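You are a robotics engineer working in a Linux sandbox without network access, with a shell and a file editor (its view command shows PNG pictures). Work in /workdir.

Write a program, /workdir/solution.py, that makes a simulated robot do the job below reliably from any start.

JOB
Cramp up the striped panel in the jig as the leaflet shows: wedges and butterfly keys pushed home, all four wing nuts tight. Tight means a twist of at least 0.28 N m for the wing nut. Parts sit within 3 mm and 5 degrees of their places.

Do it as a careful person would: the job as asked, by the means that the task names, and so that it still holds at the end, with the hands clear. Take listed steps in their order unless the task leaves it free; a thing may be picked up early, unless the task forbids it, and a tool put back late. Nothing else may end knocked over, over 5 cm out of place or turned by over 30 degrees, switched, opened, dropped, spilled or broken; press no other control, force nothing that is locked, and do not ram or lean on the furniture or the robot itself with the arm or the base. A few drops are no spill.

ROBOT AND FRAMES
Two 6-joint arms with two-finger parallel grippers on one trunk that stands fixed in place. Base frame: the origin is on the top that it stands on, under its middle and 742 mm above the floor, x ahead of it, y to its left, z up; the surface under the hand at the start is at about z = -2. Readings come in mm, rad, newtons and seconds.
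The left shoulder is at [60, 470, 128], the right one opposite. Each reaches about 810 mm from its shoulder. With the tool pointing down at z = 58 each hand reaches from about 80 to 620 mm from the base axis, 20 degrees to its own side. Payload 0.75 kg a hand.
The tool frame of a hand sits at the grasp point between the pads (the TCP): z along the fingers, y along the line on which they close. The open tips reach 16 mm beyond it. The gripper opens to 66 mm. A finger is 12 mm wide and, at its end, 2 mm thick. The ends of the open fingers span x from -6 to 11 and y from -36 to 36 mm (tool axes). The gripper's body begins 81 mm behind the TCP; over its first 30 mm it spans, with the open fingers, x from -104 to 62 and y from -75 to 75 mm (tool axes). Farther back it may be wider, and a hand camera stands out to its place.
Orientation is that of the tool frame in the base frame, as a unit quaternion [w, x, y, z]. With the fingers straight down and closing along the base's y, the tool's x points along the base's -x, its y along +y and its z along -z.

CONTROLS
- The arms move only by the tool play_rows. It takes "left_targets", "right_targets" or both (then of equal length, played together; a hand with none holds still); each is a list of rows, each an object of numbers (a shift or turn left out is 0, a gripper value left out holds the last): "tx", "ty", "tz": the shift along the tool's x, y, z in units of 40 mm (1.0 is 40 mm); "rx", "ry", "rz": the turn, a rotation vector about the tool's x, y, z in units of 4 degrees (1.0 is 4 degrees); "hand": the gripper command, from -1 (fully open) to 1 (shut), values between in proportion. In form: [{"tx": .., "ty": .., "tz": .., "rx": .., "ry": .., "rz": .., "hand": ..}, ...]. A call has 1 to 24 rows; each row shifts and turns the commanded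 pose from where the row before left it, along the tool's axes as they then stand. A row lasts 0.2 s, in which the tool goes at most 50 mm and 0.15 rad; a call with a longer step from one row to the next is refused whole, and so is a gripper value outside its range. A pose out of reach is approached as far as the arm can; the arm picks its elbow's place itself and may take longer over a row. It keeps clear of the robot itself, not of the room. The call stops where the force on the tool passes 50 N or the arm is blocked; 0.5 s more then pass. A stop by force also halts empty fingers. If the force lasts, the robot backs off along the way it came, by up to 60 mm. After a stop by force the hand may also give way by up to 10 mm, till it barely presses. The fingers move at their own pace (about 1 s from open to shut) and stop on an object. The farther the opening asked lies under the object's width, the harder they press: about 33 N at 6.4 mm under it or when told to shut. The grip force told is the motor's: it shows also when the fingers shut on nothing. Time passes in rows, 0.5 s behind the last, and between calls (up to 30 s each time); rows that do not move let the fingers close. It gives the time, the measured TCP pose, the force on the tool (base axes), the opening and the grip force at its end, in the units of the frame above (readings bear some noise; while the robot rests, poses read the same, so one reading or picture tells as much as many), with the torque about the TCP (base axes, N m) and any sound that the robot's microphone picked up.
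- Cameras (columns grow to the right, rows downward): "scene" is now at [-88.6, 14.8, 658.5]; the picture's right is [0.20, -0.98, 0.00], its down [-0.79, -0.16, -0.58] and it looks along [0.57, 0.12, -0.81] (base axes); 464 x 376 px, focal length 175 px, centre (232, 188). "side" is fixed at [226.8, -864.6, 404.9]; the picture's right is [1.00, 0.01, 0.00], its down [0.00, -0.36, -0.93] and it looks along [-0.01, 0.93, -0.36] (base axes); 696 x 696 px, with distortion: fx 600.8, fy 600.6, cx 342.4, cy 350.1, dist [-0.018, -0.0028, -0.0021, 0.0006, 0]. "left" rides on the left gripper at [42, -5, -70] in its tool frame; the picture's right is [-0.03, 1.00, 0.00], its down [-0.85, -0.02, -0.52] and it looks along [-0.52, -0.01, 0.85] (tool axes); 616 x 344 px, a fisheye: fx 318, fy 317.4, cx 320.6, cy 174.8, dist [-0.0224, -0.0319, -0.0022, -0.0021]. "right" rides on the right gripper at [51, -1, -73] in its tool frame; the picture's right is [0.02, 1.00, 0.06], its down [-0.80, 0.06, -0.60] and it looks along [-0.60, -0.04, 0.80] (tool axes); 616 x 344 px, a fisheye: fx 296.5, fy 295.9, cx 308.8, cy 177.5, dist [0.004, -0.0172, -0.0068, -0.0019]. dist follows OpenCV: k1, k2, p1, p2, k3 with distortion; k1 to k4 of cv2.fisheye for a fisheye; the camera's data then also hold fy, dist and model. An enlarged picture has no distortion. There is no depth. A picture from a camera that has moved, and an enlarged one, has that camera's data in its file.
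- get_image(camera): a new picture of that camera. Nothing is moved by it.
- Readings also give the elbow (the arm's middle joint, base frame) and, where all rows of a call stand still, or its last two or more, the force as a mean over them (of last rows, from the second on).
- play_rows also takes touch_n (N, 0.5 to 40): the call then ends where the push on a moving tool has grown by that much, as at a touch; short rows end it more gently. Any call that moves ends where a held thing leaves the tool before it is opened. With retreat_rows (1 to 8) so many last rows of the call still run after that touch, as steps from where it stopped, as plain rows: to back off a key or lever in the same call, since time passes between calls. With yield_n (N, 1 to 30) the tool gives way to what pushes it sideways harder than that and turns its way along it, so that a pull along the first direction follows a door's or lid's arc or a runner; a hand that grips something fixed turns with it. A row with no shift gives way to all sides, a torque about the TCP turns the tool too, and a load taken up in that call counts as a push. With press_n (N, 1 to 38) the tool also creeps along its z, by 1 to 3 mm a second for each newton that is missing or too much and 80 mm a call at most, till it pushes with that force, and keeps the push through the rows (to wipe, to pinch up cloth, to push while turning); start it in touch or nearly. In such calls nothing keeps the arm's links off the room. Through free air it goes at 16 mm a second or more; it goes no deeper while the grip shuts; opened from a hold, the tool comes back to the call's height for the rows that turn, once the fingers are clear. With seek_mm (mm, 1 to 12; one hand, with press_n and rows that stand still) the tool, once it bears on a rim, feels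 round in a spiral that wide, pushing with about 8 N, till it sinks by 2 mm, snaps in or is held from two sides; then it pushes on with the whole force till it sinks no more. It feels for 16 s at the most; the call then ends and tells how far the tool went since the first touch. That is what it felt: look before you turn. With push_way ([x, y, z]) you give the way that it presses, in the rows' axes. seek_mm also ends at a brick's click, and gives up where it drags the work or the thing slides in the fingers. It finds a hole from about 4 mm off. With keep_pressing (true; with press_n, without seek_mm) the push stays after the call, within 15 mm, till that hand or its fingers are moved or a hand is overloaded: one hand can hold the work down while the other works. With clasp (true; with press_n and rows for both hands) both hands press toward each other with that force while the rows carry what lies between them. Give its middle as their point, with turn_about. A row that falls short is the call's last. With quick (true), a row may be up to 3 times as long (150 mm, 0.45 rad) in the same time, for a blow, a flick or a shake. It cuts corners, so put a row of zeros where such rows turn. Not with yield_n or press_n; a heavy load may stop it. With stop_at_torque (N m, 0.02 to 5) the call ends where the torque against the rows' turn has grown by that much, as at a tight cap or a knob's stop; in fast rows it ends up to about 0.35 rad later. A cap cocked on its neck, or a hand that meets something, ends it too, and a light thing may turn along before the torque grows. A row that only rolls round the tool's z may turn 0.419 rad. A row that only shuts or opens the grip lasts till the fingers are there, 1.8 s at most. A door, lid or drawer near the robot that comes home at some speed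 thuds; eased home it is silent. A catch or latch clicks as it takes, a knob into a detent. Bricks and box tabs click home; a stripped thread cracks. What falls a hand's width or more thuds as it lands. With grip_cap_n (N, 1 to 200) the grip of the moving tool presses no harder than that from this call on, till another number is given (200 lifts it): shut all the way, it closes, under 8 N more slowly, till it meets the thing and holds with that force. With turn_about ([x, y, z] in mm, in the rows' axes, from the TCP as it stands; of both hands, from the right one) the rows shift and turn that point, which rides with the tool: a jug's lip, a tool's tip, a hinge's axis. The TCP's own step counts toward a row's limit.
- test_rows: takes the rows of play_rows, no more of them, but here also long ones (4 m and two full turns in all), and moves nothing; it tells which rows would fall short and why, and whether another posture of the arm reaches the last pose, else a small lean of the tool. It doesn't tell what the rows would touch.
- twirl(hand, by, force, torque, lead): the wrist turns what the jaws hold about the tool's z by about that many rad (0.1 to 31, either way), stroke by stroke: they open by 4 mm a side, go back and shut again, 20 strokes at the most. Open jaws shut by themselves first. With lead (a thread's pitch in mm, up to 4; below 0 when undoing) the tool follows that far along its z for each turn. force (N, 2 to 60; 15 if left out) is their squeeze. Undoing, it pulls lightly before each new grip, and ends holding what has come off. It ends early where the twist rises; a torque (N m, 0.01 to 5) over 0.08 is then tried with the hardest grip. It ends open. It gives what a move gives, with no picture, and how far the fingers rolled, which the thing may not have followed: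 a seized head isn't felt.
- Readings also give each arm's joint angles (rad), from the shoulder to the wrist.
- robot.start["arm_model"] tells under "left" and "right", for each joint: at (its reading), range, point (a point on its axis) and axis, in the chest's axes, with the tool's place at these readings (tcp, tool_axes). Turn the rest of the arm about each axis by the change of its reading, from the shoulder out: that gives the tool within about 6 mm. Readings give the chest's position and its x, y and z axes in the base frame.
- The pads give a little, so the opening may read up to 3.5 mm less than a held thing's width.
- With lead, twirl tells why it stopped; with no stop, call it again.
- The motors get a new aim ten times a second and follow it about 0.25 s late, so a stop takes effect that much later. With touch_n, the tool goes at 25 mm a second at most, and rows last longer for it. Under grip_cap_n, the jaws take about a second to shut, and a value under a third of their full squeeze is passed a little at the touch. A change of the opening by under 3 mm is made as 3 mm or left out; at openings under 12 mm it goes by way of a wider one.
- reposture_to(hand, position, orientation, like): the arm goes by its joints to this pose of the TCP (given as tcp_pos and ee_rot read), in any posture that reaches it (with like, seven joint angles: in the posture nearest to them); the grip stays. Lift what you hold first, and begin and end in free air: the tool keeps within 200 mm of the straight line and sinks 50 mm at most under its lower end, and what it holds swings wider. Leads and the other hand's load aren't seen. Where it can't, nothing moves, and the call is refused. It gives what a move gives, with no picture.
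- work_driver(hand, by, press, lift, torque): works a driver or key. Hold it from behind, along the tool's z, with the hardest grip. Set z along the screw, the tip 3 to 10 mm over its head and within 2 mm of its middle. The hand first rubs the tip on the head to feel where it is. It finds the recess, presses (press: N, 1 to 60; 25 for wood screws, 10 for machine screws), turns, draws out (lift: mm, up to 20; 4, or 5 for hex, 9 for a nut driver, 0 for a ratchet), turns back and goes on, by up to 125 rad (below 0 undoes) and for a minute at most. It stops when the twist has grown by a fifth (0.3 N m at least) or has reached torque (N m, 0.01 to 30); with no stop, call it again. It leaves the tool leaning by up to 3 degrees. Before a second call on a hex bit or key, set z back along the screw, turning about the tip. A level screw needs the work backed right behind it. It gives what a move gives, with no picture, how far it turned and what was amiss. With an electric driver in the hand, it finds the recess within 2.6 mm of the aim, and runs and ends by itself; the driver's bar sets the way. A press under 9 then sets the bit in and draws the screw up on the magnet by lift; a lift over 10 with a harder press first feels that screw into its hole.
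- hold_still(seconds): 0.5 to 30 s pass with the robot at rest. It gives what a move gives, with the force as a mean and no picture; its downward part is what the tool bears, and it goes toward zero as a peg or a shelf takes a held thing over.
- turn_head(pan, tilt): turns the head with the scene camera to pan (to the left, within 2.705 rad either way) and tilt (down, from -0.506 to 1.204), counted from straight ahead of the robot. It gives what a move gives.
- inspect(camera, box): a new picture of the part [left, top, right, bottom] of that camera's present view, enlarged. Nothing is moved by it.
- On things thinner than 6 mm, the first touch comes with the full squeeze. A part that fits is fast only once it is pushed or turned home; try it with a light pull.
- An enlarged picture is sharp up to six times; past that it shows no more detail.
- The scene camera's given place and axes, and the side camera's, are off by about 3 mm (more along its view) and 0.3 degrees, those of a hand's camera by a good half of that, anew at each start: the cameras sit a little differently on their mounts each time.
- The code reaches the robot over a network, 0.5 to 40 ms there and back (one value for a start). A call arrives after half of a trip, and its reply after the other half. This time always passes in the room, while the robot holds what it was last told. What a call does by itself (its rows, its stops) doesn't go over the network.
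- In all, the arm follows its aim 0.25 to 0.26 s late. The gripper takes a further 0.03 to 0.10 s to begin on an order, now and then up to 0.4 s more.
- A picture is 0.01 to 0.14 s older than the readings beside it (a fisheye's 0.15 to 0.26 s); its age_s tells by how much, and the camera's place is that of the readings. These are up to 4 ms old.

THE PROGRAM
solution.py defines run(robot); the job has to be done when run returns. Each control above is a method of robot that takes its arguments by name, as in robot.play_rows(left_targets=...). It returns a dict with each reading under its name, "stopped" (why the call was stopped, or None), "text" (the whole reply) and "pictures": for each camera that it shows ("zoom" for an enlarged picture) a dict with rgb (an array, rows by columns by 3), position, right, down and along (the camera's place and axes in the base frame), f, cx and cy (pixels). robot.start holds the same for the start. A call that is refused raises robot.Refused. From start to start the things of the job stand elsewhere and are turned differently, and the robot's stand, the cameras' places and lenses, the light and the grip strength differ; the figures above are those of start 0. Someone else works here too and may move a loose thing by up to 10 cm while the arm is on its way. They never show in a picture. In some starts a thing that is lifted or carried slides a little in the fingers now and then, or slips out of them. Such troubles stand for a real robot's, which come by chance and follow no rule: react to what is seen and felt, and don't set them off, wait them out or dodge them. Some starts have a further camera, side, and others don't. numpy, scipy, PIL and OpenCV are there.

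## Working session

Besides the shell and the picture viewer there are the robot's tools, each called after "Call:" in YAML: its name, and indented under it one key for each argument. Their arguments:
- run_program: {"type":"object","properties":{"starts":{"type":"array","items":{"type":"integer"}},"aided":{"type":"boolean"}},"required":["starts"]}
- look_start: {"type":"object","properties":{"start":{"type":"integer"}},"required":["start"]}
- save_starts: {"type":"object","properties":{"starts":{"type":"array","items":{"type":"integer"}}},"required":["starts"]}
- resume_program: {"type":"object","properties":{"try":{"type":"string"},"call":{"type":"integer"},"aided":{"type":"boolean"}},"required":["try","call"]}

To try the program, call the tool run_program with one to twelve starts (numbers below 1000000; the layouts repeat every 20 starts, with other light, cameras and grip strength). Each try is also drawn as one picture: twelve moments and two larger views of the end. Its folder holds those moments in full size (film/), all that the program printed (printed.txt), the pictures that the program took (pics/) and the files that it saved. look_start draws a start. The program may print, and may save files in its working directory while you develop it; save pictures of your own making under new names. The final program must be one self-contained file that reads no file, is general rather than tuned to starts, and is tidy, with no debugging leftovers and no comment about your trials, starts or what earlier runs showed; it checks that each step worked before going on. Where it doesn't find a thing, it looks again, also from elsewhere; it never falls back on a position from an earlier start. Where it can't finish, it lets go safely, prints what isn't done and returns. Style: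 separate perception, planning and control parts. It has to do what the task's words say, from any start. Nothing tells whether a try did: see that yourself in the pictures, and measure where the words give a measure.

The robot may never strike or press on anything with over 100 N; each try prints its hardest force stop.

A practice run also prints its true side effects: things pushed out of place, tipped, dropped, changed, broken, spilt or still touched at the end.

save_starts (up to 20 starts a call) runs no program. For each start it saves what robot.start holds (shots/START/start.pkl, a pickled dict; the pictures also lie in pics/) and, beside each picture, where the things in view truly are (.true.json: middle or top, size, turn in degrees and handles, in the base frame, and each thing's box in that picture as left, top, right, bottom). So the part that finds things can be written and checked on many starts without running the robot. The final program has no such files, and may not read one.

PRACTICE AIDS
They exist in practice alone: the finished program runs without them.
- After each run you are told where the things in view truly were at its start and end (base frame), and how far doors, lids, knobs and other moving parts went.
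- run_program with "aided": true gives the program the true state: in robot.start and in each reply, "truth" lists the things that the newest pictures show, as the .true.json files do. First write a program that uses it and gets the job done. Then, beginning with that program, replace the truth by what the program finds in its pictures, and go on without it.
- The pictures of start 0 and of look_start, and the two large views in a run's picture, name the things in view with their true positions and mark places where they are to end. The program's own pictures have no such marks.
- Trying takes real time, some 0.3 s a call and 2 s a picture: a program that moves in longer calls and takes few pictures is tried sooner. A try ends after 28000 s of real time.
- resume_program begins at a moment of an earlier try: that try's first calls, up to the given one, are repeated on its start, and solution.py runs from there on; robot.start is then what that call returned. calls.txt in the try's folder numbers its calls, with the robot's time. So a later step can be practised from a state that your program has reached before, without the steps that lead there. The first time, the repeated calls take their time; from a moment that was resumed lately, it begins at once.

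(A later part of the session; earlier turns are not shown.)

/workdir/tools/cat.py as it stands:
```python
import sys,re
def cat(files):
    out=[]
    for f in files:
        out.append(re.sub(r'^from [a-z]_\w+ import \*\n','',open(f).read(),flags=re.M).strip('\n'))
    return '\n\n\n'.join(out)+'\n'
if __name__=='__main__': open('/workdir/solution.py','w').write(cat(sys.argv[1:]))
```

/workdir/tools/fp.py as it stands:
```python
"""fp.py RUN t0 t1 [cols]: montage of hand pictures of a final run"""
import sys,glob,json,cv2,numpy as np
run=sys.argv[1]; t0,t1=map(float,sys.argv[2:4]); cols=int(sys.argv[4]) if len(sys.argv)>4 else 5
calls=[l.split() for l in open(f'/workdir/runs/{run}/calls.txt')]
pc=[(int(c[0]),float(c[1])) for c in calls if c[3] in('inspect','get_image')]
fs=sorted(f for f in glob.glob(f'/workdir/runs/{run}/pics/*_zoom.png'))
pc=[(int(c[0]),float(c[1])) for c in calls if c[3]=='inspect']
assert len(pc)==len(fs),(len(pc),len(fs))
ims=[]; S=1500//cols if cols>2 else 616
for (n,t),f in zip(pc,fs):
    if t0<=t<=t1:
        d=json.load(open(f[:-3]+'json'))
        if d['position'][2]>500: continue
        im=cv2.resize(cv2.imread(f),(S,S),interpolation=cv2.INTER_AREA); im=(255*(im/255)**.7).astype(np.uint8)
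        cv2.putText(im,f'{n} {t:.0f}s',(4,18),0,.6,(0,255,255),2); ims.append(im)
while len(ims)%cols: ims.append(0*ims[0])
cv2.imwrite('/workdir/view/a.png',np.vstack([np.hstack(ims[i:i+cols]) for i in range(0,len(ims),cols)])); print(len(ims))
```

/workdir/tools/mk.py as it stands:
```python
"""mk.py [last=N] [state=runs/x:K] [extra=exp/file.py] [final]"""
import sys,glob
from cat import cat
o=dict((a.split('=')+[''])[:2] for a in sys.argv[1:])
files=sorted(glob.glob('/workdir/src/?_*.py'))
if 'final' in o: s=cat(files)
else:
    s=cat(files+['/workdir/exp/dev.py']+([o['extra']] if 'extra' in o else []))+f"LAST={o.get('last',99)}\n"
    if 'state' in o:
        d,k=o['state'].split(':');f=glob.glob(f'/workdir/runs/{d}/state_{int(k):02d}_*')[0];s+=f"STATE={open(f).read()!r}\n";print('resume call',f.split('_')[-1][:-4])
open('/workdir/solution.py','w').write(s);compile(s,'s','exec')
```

View /workdir/view/a.png

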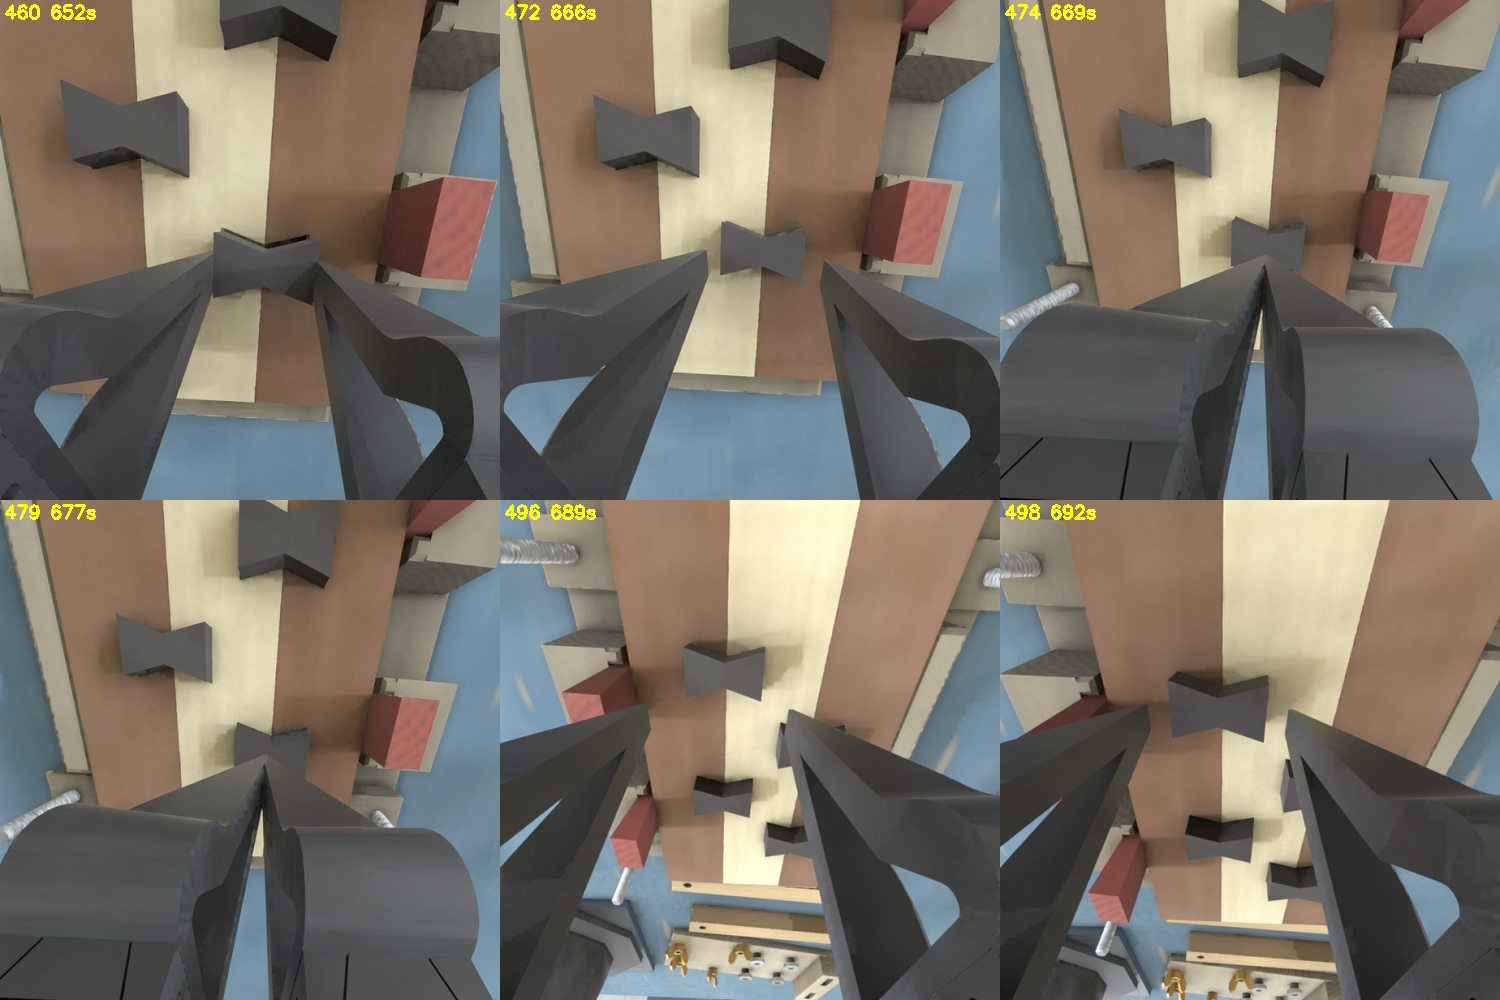

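View /workdir/runs/044_start163/film.png

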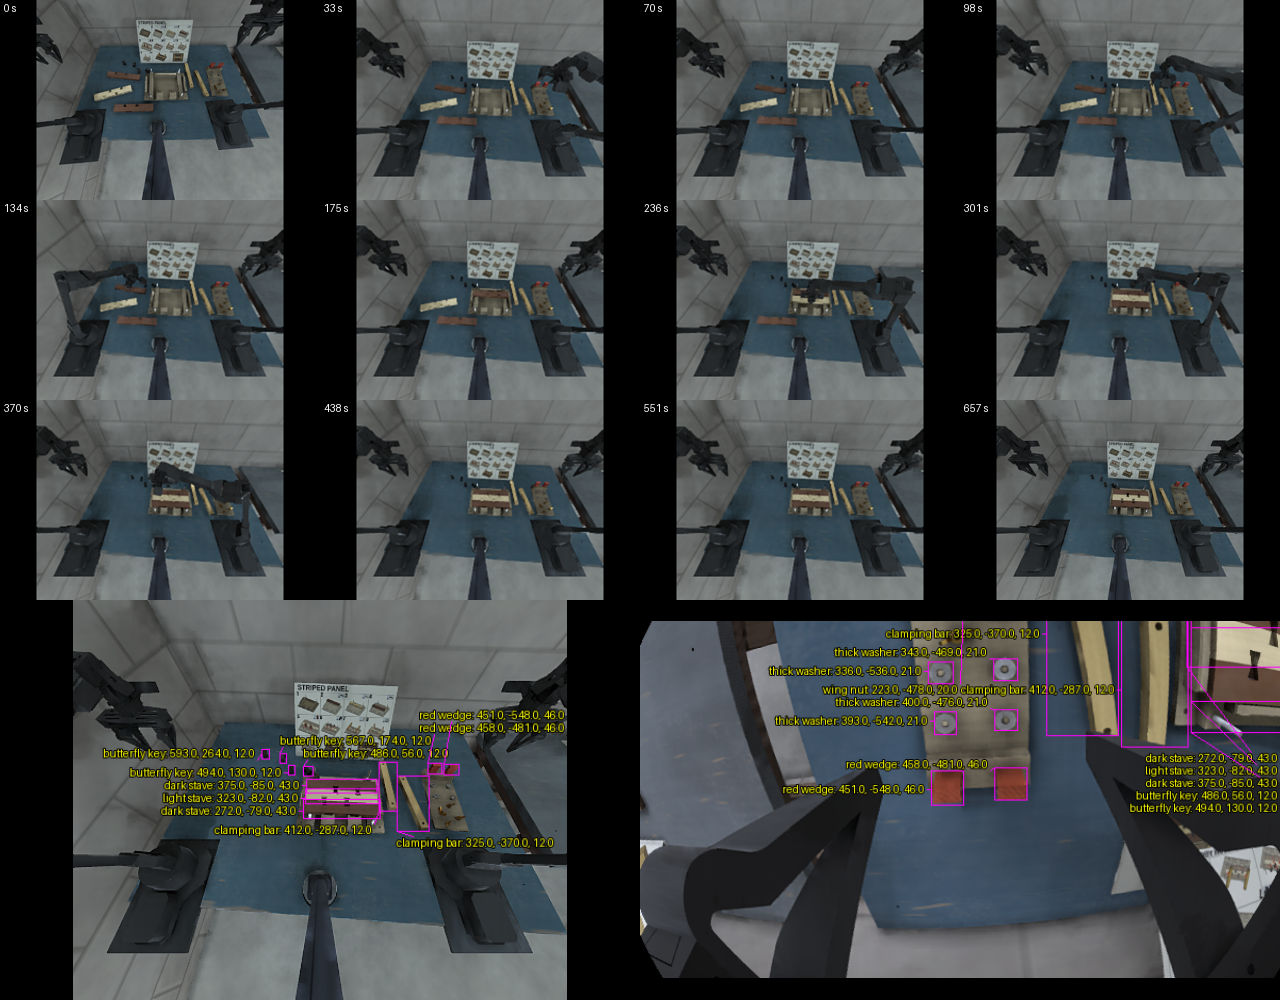

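```bash
cd /workdir && python tools/fp.py 044_start166 840 1300 8; python tools/mk.py last=26
```

```text
56
```

View /workdir/view/a.png

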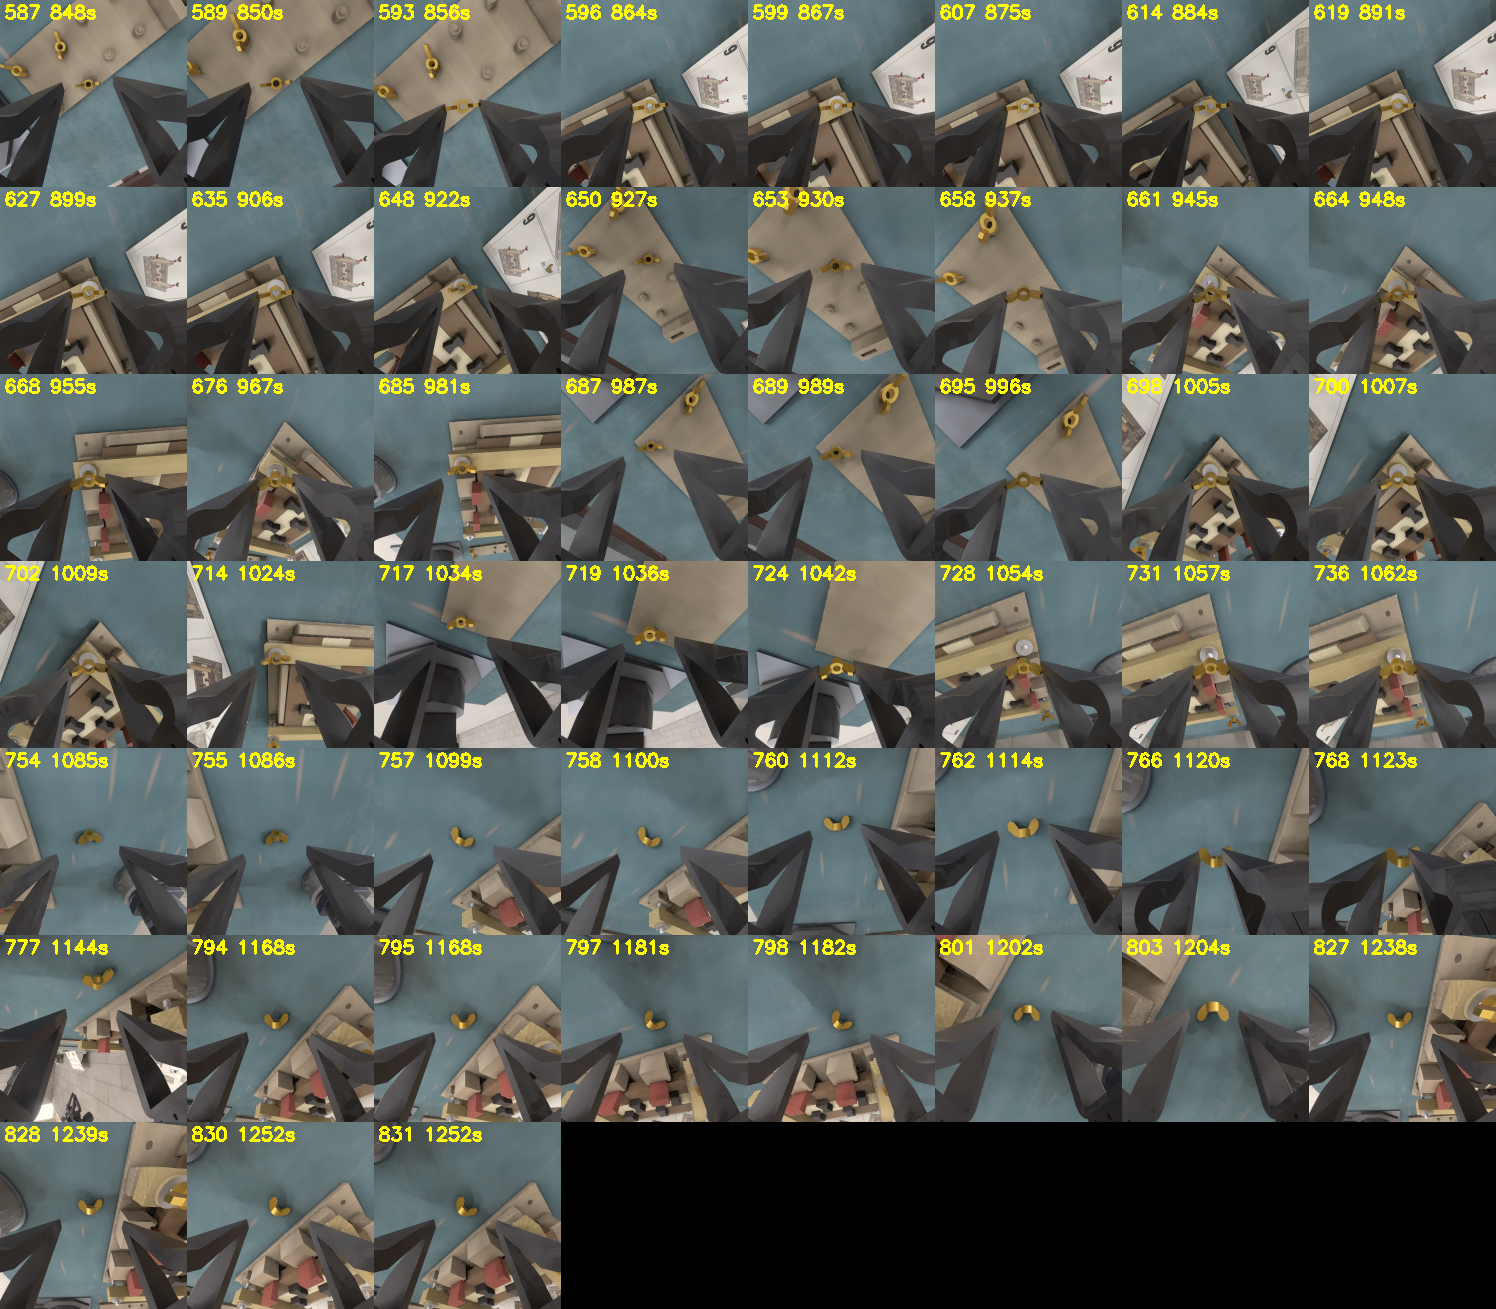

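```bash
cd /workdir && ls && wc -l src/* solution.py && ls runs | tail -20 && tail -30 solution.py
```

```text
exp
g
log.txt
pics
runs
shots
solution.py
src
start0
tools
v
view
   260 src/a_geometry.py
    60 src/b_kinematics.py
   189 src/c_parts.py
   283 src/d_fit.py
   286 src/e_survey.py
   152 src/f_eyes.py
   332 src/g_plan.py
   175 src/h_arm.py
   292 src/i_hands.py
   237 src/j_job.py
  2395 solution.py
  4661 total
042_start149
042_start151
042_start153
042_start156
042_start157
042_start158
042_start159
043_start149
044_start160
044_start161
044_start162
044_start163
044_start164
044_start165
044_start166
044_start167
044_start168
044_start169
044_start170
044_start171
    log('STROKE', round(by, 2), out, 'lean', round(angle(arm.tool.pose[:3, 2], -Z) / DEG), ' '.join(f'{d[6][5]:.2f}:{-d[8] @ arm.kinematics.tool(d[6])[:3, 2]:.2f}' for d in P[:-1]), 'F', max(np.linalg.norm(d[7]) for d in P).round(), 'gap', P[-3][9]); return out
Hands.stroke = staticmethod(_st)
class _P(pickle.Pickler):
    def persistent_id(s, o):
        if o is BOT: return 'bot'
        if isinstance(o, type) and globals().get(o.__name__) is o and o.__module__ == __name__: return ('cls', o.__name__)
        if isinstance(o, Shape):
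            for t in JOB.scene.things:
                if t.shape is o: return ('shape', t.kind, t.scale)
class _U(pickle.Unpickler):
    def persistent_load(s, p): return BOT if p == 'bot' else globals()[p[1]] if p[0] == 'cls' else shape_of(*p[1:])
def run(robot):
    global BOT, JOB
    BOT = _Bot(robot); first = 0
    try:
        if robot.start.get('time_s', 1) > 0:
            JOB, first, BOT.n = _U(io.BytesIO(zlib.decompress(base64.b64decode(STATE)))).load()
        else:
            JOB = Job(BOT)
            log('scale', JOB.scene.scale, 'jig', JOB.scene.jig.place, yaw_of(JOB.scene.jig.pose) / DEG, len(JOB.scene.things), 'mounts', [_fmt(difference(np.eye(4), a.mount.local)) for a in JOB.hands.arms])
        for k, (step, *arguments) in list(enumerate(JOB.steps()))[first:LAST] + [(min(LAST, len(JOB.steps())), (EXTRA,))]:
            b = io.BytesIO(); _P(b).dump((JOB, k, BOT.n)); open(f'state_{k:02d}_{BOT.n}.txt', 'wb').write(base64.b64encode(zlib.compress(b.getvalue())))
            log('ST' + 'EP', k, step.__name__, [(a.kind, (difference(JOB.scene.jig.pose, a.pose)[:2] / JOB.scene.scale).round()) for a in arguments], f'real {time.time() - _T0:.0f}'); JOB.attempt(step, *arguments) if arguments else step()
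        JOB.hands.clear(); print('DONE', BOT.n, round(time.time() - _T0))
    except Exception as e:
        log(traceback.format_exc()); print('FAIL', BOT.n, repr(e))
        if isinstance(e, Trouble): JOB.withdraw((arguments or JOB.seats[0])[0])
    pickle.dump(_DATA, open('data.pkl', 'wb'))
def EXTRA(): pass
LAST=26
```

```bash
cd /workdir && cat src/j_job.py
```

```text
from i_hands import *
# ======================================================================================
# THE JOB: the leaflet's steps, each checked and, if need be, done again
# ======================================================================================


class Job:
    TRIES = 5

    def __init__(self, robot):
        self.hands = Hands(robot)
        self.eyes, self.scene, self.planner = self.hands.eyes, self.hands.scene, self.hands.planner
        self.seats = seats_of(self.scene.jig)
        self.survey()

    def steps(self):
        """Each step begins by putting a part in its seat, if there is none in it."""
        staves, wedges, keys, bars, washers, nuts = self.seats
        stages = [(self.close_up, staves), (self.line_up, staves), (self.push_home, wedges + keys + keys),
                  (self.check, bars + washers + nuts), (self.run_down, nuts), (self.snug_up, nuts[::-1]),
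                  (self.tighten, nuts + nuts), (self.push_home, keys + wedges)]
        return [(step, seat) for step, seats in stages for seat in seats]

    def do(self):
        steps = self.steps()
        for k, (step, seat) in enumerate(steps):
            try:
                self.attempt(step, seat)
            except Exception as trouble:
                left = collections.Counter(seat.kind for seat in dict.fromkeys(seat for _, seat in steps[k:]))
                print(f"Stopped, because {trouble}. Not home or not checked:",
                      ", ".join(f"{count} x {kind}" for kind, count in left.items()))
                break
        else:
            print("The panel is cramped up.")
        self.withdraw(seat)

    def attempt(self, step, seat):
        for tried in range(self.TRIES):
            try:
                if tried:
                    self.recover(seat)
                self.fill(seat)
                return step(seat)
            except (Trouble, ValueError):
                if tried == self.TRIES - 1:
                    raise

    def recover(self, seat):
        self.withdraw(seat)
        if seat.thing:
            with contextlib.suppress(Trouble):
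                self.check(seat)
            self.withdraw(seat)
        self.survey()

    def withdraw(self, seat):
        """Frees the hands and takes them out of the way. A part that sticks in its seat is left there."""
        for tried in range(3):
            with contextlib.suppress(Trouble, ValueError):
                for arm in self.hands.arms:
                    at_seat = arm.holding and np.linalg.norm(arm.held.place - seat.pose[:3, 3]) < 35
                    if at_seat and not self.hands.comes_up(arm):
                        self.leave(arm, seat)
                    elif arm.holding and tried:
                        self.hands.set_down_here(arm)
                return self.hands.clear()
        print("The hands could not be taken out of the way.")

    # ---- finding and checking

    def survey(self):
        """Has a fresh look at the table, and a close one for whatever is missing."""
        panorama = self.eyes.panorama()
        self.scene.find_all(panorama, self.loose(*PARTS))
        for kind in filter(self.scene.lacks, PARTS):
            self.hands.search(kind, panorama)
        self.scene.lost.clear()

    def loose(self, *kinds):
        seated = [seat.thing for seats in self.seats for seat in seats]
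        return [thing for thing in self.scene.of(*kinds) if thing not in seated]

    def check(self, seat):
        """Sees that a part is in its seat; gives how far it is from home."""
        thing = seat.thing
        doubt = ((0.5, 0.5, 2, 0.01, 0.01, 0.3) if seat.kind == "nut" else
                 (1, 3, 2, 0.02, 0.01, 0.01) if seat.kind in STAVES else (1, 1, 2, 0.01, 0.01, 0.01))
        if not self.hands.sight(thing, doubt):
            self.scene.lose(thing)
        elif seat.holds(thing):
            return seat.offset
        seat.thing = None
        raise Trouble(f"the {seat.kind} is not in its place")

    # ---- putting the parts in

    def fill(self, seat):
        seat.thing = seat.thing or next(filter(seat.holds, self.loose(seat.kind)), None)
        if not seat.thing:
            {"wedge": self.drive_in, "key": self.drive_in, "bar": self.slip_on, "washer": self.slip_on,
             "nut": self.start_nut}.get(seat.kind, self.lay_stave)(seat)

    def bring(self, seat, goal):
        if not self.loose(seat.kind):
            raise Trouble(f"no loose {seat.kind} is to be seen")
        return self.hands.bring(self.planner.handiest(self.loose(seat.kind), goal), goal)

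    def leave(self, arm, seat, at=None):
        seat.thing = arm.held
        self.hands.release(arm, at)

    def lay_stave(self, seat):
        """Lays a stave a little short of its place, for the finger's sake."""
        hands, last = self.hands, seat is self.seats[0][-1]
        short = self.scene.scale * (2.3 if last else 12)
        arm, end = self.bring(seat, shifted(seat.pose, -short * self.scene.jig.pose[:3, 0]))
        hands.carry(arm, shifted(end, 45 * Z))
        hands.align(arm, shifted(end, 24 * Z), 0.8)
        depth = arm.held.corners[:, 2].max() - arm.tip[2]
        hands.lower(arm, shifted(end, (depth - 1) * last * Z), 0 if last else 1)
        self.leave(arm, seat, end)

    def drive_in(self, seat):
        arm, end = self.bring(seat, seat.pose)
        self.hands.insert(arm, end, PANEL_TOP * self.scene.scale + self.scene.jig.place[2] - end[2, 3])
        self.press_in(arm, seat, end)

    def press_in(self, arm, seat, end, enough=3):
        hands = self.hands
        hands.work_down(arm, end, (1, 4, 8, 12, 16), enough)
        hands.lower(arm, end, 21, pace=8)
        hands.lower(arm, arm.held.pose, 2, pace=10)
        self.leave(arm, seat)

    def slip_on(self, seat):
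        hands = self.hands
        arm, end = self.bring(seat, seat.pose)
        hands.insert(arm, end, STUD_TOP * self.scene.scale + self.scene.jig.place[2] - end[2, 3])
        hands.work_down(arm, end, (1, 2, 4, 6, 8, 10), 3.5)
        hands.lower(arm, end, 10 if seat.kind == "bar" else 1)
        hands.lower(arm, arm.held.pose, 1)
        self.leave(arm, seat, end)

    def start_nut(self, seat):
        """Sets a nut on its stud and turns it till the thread holds it against a light pull."""
        hands = self.hands
        arm, end = self.bring(seat, shifted(seat.pose, (STUD_TOP - WASHER_TOP) * self.scene.scale * Z))
        start = self.planner.before_turn(arm, end, 40 * DEG)
        hands.carry(arm, shifted(start, 25 * Z))
        for k in range(6):
            aim = shifted(start, 0.8 * (k > 1) * rot(2.4 * k * Z)[0])
            hands.align(arm, shifted(aim, 5.5 * Z))
            hands.lower(arm, shifted(aim, -Z), 4, pace=2)
            hands.lower(arm, arm.held.pose @ flat(0, 0, 0, -40 * DEG), 4, pace=8)
            taken = arm.held.pose
            if not hands.comes_up(arm):
                hands.lower(arm, taken, 1)
                return self.leave(arm, seat, flat(*end[:2, 3], taken[2, 3], yaw_of(taken)))
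        raise Trouble("a nut does not take on its thread")

    # ---- bringing them home

    def close_up(self, seat):
        """Pushes a stave up to the fence or to the stave before it."""
        scale, axes = self.scene.scale, self.scene.jig.pose[:3, :3]
        for _ in range(3):
            short = -self.check(seat)[0]
            if short < 0.8:
                return
            touch = pose(seat.pose[:3, 3], axes) @ flat(-STAVE_WIDTH / 2 * scale - 5, 0, 20 * scale - 8)
            self.hands.push(seat.thing, touch, axes[:, 0], 5, short + 7)
            seat.thing.pose = shifted(seat.thing.pose, short * axes[:, 0])
        raise Trouble("a stave does not close up")

    def line_up(self, seat):
        """Pushes a stave endwise against a side rail, so that the pockets face each other squarely."""
        scale, jig = self.scene.scale, self.scene.jig
        way = far_side(jig) * jig.pose[:3, 1]
        self.hands.push(seat.thing, shifted(seat.pose, (20 * scale - 5) * Z - (140 * scale + 5) * way), way, 4)

    def push_home(self, seat):
        """Pushes a wedge or key ever harder, and wiggles it in between, till it is down."""
        thing = seat.thing
        for force in (18, None, 26, None, 34):
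            high = self.check(seat)[2]
            if high < 1.2 and np.hypot(*seat.offset[:2]) < 1.6:
                return
            if force:
                self.hands.push(thing, thing.pose @ pose((thing.size[2] - high) * Z), -Z, force, high + 6)
                thing.pose = shifted(thing.pose, -0.7 * high * Z)
            else:
                self.wiggle(seat)
        if np.linalg.norm(self.check(seat)) > 2.5:
            raise Trouble(f"the {seat.kind} does not go home")

    def wiggle(self, seat):
        """Grips a part that has caught in its seat and works it toward the middle and down."""
        thing = seat.thing
        end = min(likenesses(thing, seat.pose), key=lambda end: angle(end[:3, 0], thing.pose[:3, 0]))
        _, arm, grip, _ = self.planner.best_hop(thing, thing.pose, [end])
        if arm:
            self.hands.grasp(arm, thing, grip)
            self.press_in(arm, seat, shifted(end, (end[:3, 3] - thing.place) * (0.4, 0.4, 0)), -3)

    def run_down(self, seat):
        """Turns a nut till it just bears, and no more: alone on its bar, it would tip that up."""
        nut = seat.thing
        for _ in range(16):
            arm = self.hands.fork(nut)
            by = (seat.offset[2] - 0.1) / PITCH * 2 * np.pi
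            if by < 0.5 or self.hands.stroke(arm, nut, by, SNUG, max(0.0, by - 2.5)) or by < 2:
                return self.hands.unfork(arm)
        raise Trouble("a nut does not run down")

    def snug_up(self, seat):
        self.tighten(seat, SNUG)

    def tighten(self, seat, twist=TIGHT):
        nut = seat.thing
        for _ in range(8):
            arm = self.hands.fork(nut)
            if self.hands.stroke(arm, nut, 2 * np.pi, twist):
                self.hands.unfork(arm)
                if self.check(seat)[2] < 2.5:
                    return
                break
        raise Trouble("a nut does not get tight on its washer")


def run(robot):
    try:
        job = Job(robot)
    except Trouble as trouble:
        print(f"Nothing is done, because {trouble}.")
    else:
        job.do()
```

```bash
cd /workdir && cat src/i_hands.py
```

```text
from h_arm import *
# ======================================================================================
# CONTROL: what the hands can do, guided by sight
# ======================================================================================


class Hands:
    """Fetches, puts, pushes and turns things, with one arm at work and the other parked."""

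    def __init__(self, robot):
        self.arms = [Arm(robot, side) for side in ("left", "right")]
        for arm in self.arms:
            arm.move([arm.calibration.joints(parking(arm))], 66)
            Eyes.find_fingers(arm)
        self.eyes = Eyes(robot, self.arms)
        self.scene = self.eyes.scene
        self.planner = Planner(self.scene, self.arms)

    # ---- through the air

    def travel(self, arm, tool, gap=None):
        for other in self.arms:
            if other is not arm:
                self.park(other)
        arm.move(self.planner.way(arm, tool, max(arm.gap, gap or 0)), gap)

    def park(self, arm):
        if np.linalg.norm(arm.tool.place - parking(arm)[:3, 3]) > 60:
            arm.move(self.planner.way(arm, parking(arm), arm.gap))

    def lift(self, arm, by):
        arm.move([self.planner.within_reach(arm, shifted(arm.tool.pose, by * Z))], speed=0.3)

    def hover(self, arm, tool, slack):
        arm.settle(arm.calibration.tool(self.planner.within_reach(arm, tool)), slack)

    def clear(self):
        """Puts down what is held and takes both hands out of the way."""
        for arm in self.arms:
            if arm.held and not arm.holding:
                self.scene.lose(arm.held)
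                arm.held = None
            if arm.tip[2] < 130:
                self.lift(arm, 50)
            if arm.held:
                self.put_down(arm, self.planner.place_to_leave(arm))
            self.park(arm)

    # ---- looking

    def sight(self, thing, doubt):
        """Looks at a thing from close by, if need be from other sides too; tells whether it is there."""
        over = np.r_[thing.middle[:2], thing.corners[:, 2].max() + 25]
        arm = min(self.arms, key=lambda arm: np.linalg.norm(arm.tip - over))
        if np.linalg.norm(arm.tip - over) < 50 and thing in self.eyes.look(arm, {thing: doubt}):
            return True
        for yaw in (0, np.pi / 2):
            arm, tool = self.planner.best_tool(flat(*over, yaw_of(thing.pose) + yaw), 50)
            self.travel(arm, tool, 50)
            if thing in self.eyes.look(arm, {thing: doubt}):
                return True
        return False

    def follow(self, kind, spot, guesses):
        """Looks down on a spot for a part; gives it if it shows in the same place from two sides."""
        yaw, before = yaw_of(guesses[0]) + np.pi / 2 if guesses else 0, None
        for _ in range(3):
            height = self.scene.ground(spot[None])[0] + (100 if Thing(kind, self.scene.scale).long else 60)
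            arm, tool = self.planner.lookout(flat(*spot[:2], height, yaw))
            self.travel(arm, tool, 66)
            support, thing = self.eyes.seek(arm, kind, guesses)
            if support < 0.35:
                break
            if before and support > 0.46 and np.linalg.norm(thing.middle - before.middle) < 8:
                return thing
            spot, guesses, yaw, before = thing.middle, [thing.pose], yaw + 0.7, thing
        raise Trouble(f"there is no {kind}")

    def search(self, kind, panorama):
        """Follows one lead after another, till no part of that kind is missing."""
        for spot, guesses in self.scene.leads(panorama, kind):
            with contextlib.suppress(Trouble):
                self.scene.things.append(self.follow(kind, spot, guesses))
                if not self.scene.lacks(kind):
                    return

    def see_held(self, arm):
        if arm.held not in self.eyes.look(arm) and arm.held not in self.eyes.look(arm, row=170):
            raise Trouble(f"the {arm.held.kind} is not held as it should be")

    def see_nut(self, arm, nut):
        """Finds how a nut stands on its stud."""
        before, fits = nut.pose, []
        for yaw in (0, -25, 25, -55, 55, 90):
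            nut.pose = before @ flat(0, 0, 0, yaw * DEG)
            fits.append((self.eyes.look(arm, {nut: [0.3, 0.3, 1.5, 0.01, 0.01, 0.25]}).get(nut, 0), nut.pose))
            if fits[-1][0] > 0.6:
                return
        support, nut.pose = max(fits, key=lambda fit: fit[0])
        if not support:
            raise Trouble("a nut is not to be seen on its stud")

    # ---- fetching

    def grasp(self, arm, thing, grip):
        self.planner.failures.append(thing.pose @ grip.tool)
        doubt = spread(thing.pose, pose(thing.middle), [4, 4, 0.2, 0, 0, 5 / thing.size.max()])
        over = thing.corners[:, 2].max() - apply(thing.pose @ grip.tool, FINGERTIP)[2]
        _, gap = self.planner.opening(arm, thing, thing.pose, grip)
        self.travel(arm, shifted(thing.pose @ grip.tool, (over + 35) * Z), gap)
        for height, slack in ((over + 6, (2, 3, 0.02, 0.02)), (0, (1, min(1.5, over / 6), 0.012, 0.015))):
            if self.eyes.look(arm, {thing: doubt}, row=170).get(thing, 0) < (0.66 if thing.long else 0.4):
                self.scene.lose(thing)
                raise Trouble(f"the {thing.kind} is not where it was")
            try:
                self.hover(arm, shifted(thing.pose @ grip.tool, height * Z), slack)
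            except Trouble:
                if height:
                    raise
                arm.bear(arm.tool.pose, 0 * Z)
        if np.linalg.norm(arm.tip - apply(thing.pose @ grip.tool, FINGERTIP)) > 4:
            raise Trouble(f"the fingers don't get round the {thing.kind}")
        arm.set_gap(0)
        if abs(arm.gap - grip.width + 1.5) > 3.5:
            arm.set_gap(grip.width + 8)
            self.scene.lose(thing)
            raise Trouble(f"the {thing.kind} is not in the fingers")
        arm.take(thing)
        off = difference(inv(thing.local), grip.tool)
        thing.local = inv(nudged(inv(thing.local), off * (0, 1, 0, 1, 0, 1)))
        self.planner.failures.pop()

    def bring(self, thing, goal):
        """Picks a thing up in a grip that can take it to the goal; gives the arm and the pose to end in."""
        for _ in range(6):
            arm, grip, end, last = self.planner.next_hop(thing, goal)
            self.grasp(arm, thing, grip)
            if not grip.lifts:
                arm.move([self.planner.within_reach(arm, shifted(end, Z) @ inv(thing.local))], speed=0.2)
                self.release(arm, end)
                continue
            self.lift(arm, 40 if thing.kind == "wedge" else 30)
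            self.see_held(arm)
            if last:
                return arm, end
            self.put_down(arm, end)
        raise Trouble(f"the {thing.kind} can't be brought to its place")

    # ---- putting

    def carry(self, arm, at):
        self.travel(arm, at @ inv(arm.held.local))

    def align(self, arm, at, slack=0.5):
        """Brings the held thing to a pose by sight."""
        thing = arm.held
        turn = slack / thing.size[:2].max()
        slacks = np.array([slack, 1.2, min(0.02, max(0.006, 2 * turn)), max(0.004, turn)])
        for _ in range(4):
            self.see_held(arm)
            before = thing.place
            far = np.linalg.norm(before - at[:3, 3]) > 10
            arm.settle(shifted(at, 2.5 * far * Z) @ inv(thing.local), slacks * (1 + far), thing.local[:3, 3])
            if np.linalg.norm(thing.place - before) < 4 * slack:
                return

    @staticmethod
    def lower(arm, at, force, pace=4.0):
        """Bears down on the held thing at a pose."""
        arm.bear(at @ inv(arm.held.local), -force * Z, point=arm.held.local[:3, 3], pace=pace)

    @staticmethod
    def comes_up(arm):
        """Pulls lightly at the held thing; tells whether it follows."""
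        before = arm.tip[2]
        arm.bear(shifted(arm.tool.pose, 3 * Z), 4 * Z)
        return arm.tip[2] - before > 2

    def feel(self, arm, at):
        """Bears lightly on the held thing, wiggling it round a pose, till it sinks below that; tells whether it did."""
        thing, bias = arm.held, np.zeros(3)
        for k, force in enumerate(np.linspace(3, 6, 7)):
            self.lower(arm, shifted(at, bias + min(k, 1) * rot(2.4 * k * Z)[0]), force, pace=3)
            if k % 3 == 2:
                self.see_held(arm)
            off = thing.place - at[:3, 3]
            if off[2] < (-0.2 if k > 1 else -1.5):
                return True
            bias = (bias - 0.6 * off * (1, 1, 0)).clip(-2, 2)
        return False

    def work_down(self, arm, end, forces, enough):
        """Wiggles a thing that has entered its place down, with one force after another, till it is so near its end."""
        thing = arm.held
        entered = apply(inv(end), thing.place).clip(-0.8, 0.8) * (1, 1, 0)
        for k, force in enumerate(forces):
            self.lower(arm, end @ pose(entered + 0.6 * min(k, 1) * rot(2.4 * k * Z)[0]), force, pace=3 + force / 4)
            if thing.place[2] - end[2, 3] < enough:
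                return

    def insert(self, arm, end, depth):
        """Feeds the held thing into or onto its place, which it meets so high above its end."""
        self.carry(arm, end @ pose((depth + 25) * Z))
        for _ in range(4):
            self.align(arm, end @ pose((depth + 3) * Z))
            if self.feel(arm, end @ pose((depth - 1) * Z)) or np.abs(apply(inv(end), arm.held.place)[:2]).max() < 0.5:
                return
            self.lift(arm, 8)
        raise Trouble(f"the {arm.held.kind} does not go in")

    def release(self, arm, at=None):
        """Lets go of the held thing, which is taken to stay where it is or to come to rest at a pose."""
        thing, arm.held = arm.held, None
        thing.attach(None)
        thing.pose = thing.pose if at is None else at
        arm.set_gap(arm.gap + 7)
        closing = arm.tool.pose[:3, 1]
        arm.move([self.planner.within_reach(arm, shifted(arm.tool.pose, 30 * (Z - closing[2] * closing)))], speed=0.3)

    def put_down(self, arm, at):
        self.carry(arm, shifted(at, 35 * Z))
        self.eyes.look(arm)
        self.hover(arm, shifted(at, 10 * Z) @ inv(arm.held.local), (2, 2, 0.02, 0.03))
        self.lower(arm, at, 3)
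        thing = arm.held
        self.release(arm, shifted(at, (thing.place - at[:3, 3]) * (1, 1, 0)))
        if angle(thing.up, Z) < 60 * DEG:
            thing.pose = swung(thing.pose, min(thing.corners, key=lambda corner: corner[2]), tipping(thing.pose[:3, 2], Z))

    def set_down_here(self, arm):
        """Lowers the held thing till it meets what is under it, and lets go."""
        thing = arm.held
        points = apply(thing.pose, thing.shape.points[::8])
        points = np.vstack([points, apply(arm.tool.pose, self.planner.hand_points(arm, arm.gap + 7))])
        self.lift(arm, -max(0.0, (points[:, 2] - self.scene.ground(points)).min() - 2))
        self.release(arm)
        self.scene.lose(thing)

    # ---- pushing and turning

    def push(self, thing, touch, way, force, run=7.0):
        """Pushes a thing with the shut fingertips, which set off so far before the pose where they are to end."""
        arm, start = self.planner.best_tool(shifted(touch, -run * way), 0, [thing])
        self.travel(arm, shifted(start, 30 * Z), 0)
        self.eyes.look(arm)
        arm.settle(start, (1.5, 1, 0.02, 0.03))
        arm.bear(shifted(start, run * way), force * way)
        arm.bear(shifted(start, (run - 5) * way), 0 * way, pace=10)
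        arm.move([self.planner.within_reach(arm, shifted(arm.tool.pose, 30 * Z))], speed=0.3)

    def fork(self, nut):
        """Brings open fingers down on both sides of a nut, ready to turn it; gives the arm."""
        arm, tool = self.planner.fork(nut)
        if np.linalg.norm(arm.tip - apply(tool, FINGERTIP)) > 8:
            self.travel(arm, shifted(tool, 35 * Z), nut.size[0] + 12)
            self.see_nut(arm, nut)
            tool = self.planner.fork(nut, [arm])[1]
            arm.move([self.planner.within_reach(arm, shifted(tool, 20 * Z))])
        else:
            arm.spin(tool, arm.calibration.joints(tool)[5])
        arm.settle(tool, (2, 2, 0.03, 0.1))
        self.see_nut(arm, nut)
        tool = self.planner.fork(nut, [arm])[1]
        if abs(arm.calibration.joints(tool)[5] - arm.joints[5]) > 1:
            arm.spin(tool, arm.calibration.joints(tool)[5])
        arm.settle(tool, (1.5, 1.5, 0.03, 0.1), tries=3)
        return arm

    def unfork(self, arm):
        self.lift(arm, 35)

    @staticmethod
    def stroke(arm, nut, by, twist, free=0.0):
        """Drives a nut by its wings so far, or till the wrist reads that twist; tells whether it did.

        free is how far the nut is sure to run without bearing.
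        """
        start, roll = arm.tool.pose, arm.joints[5]
        touch = roll + FORK_PLAY
        end = min(touch + by, ROLL_RANGE)
        arm.set_gap(16 * nut.scale + 4.5)
        while roll < end and arm.twist < twist:
            runs = roll > touch + 0.2 and arm.twist < 0.22
            step = 0.25 if runs else 0.05 if twist > SNUG else 0.11
            roll = min(end, max(touch + free - 0.15, roll + step))
            arm.spin(start, roll)
        tight = arm.twist >= twist
        turn = max(0.0, arm.joints[5] - touch)
        nut.pose = nut.pose @ flat(0, 0, -PITCH * turn / (2 * np.pi), -turn)
        arm.spin(start, arm.joints[5] - 0.25)
        arm.set_gap(nut.size[0] + 12)
        return tight
```

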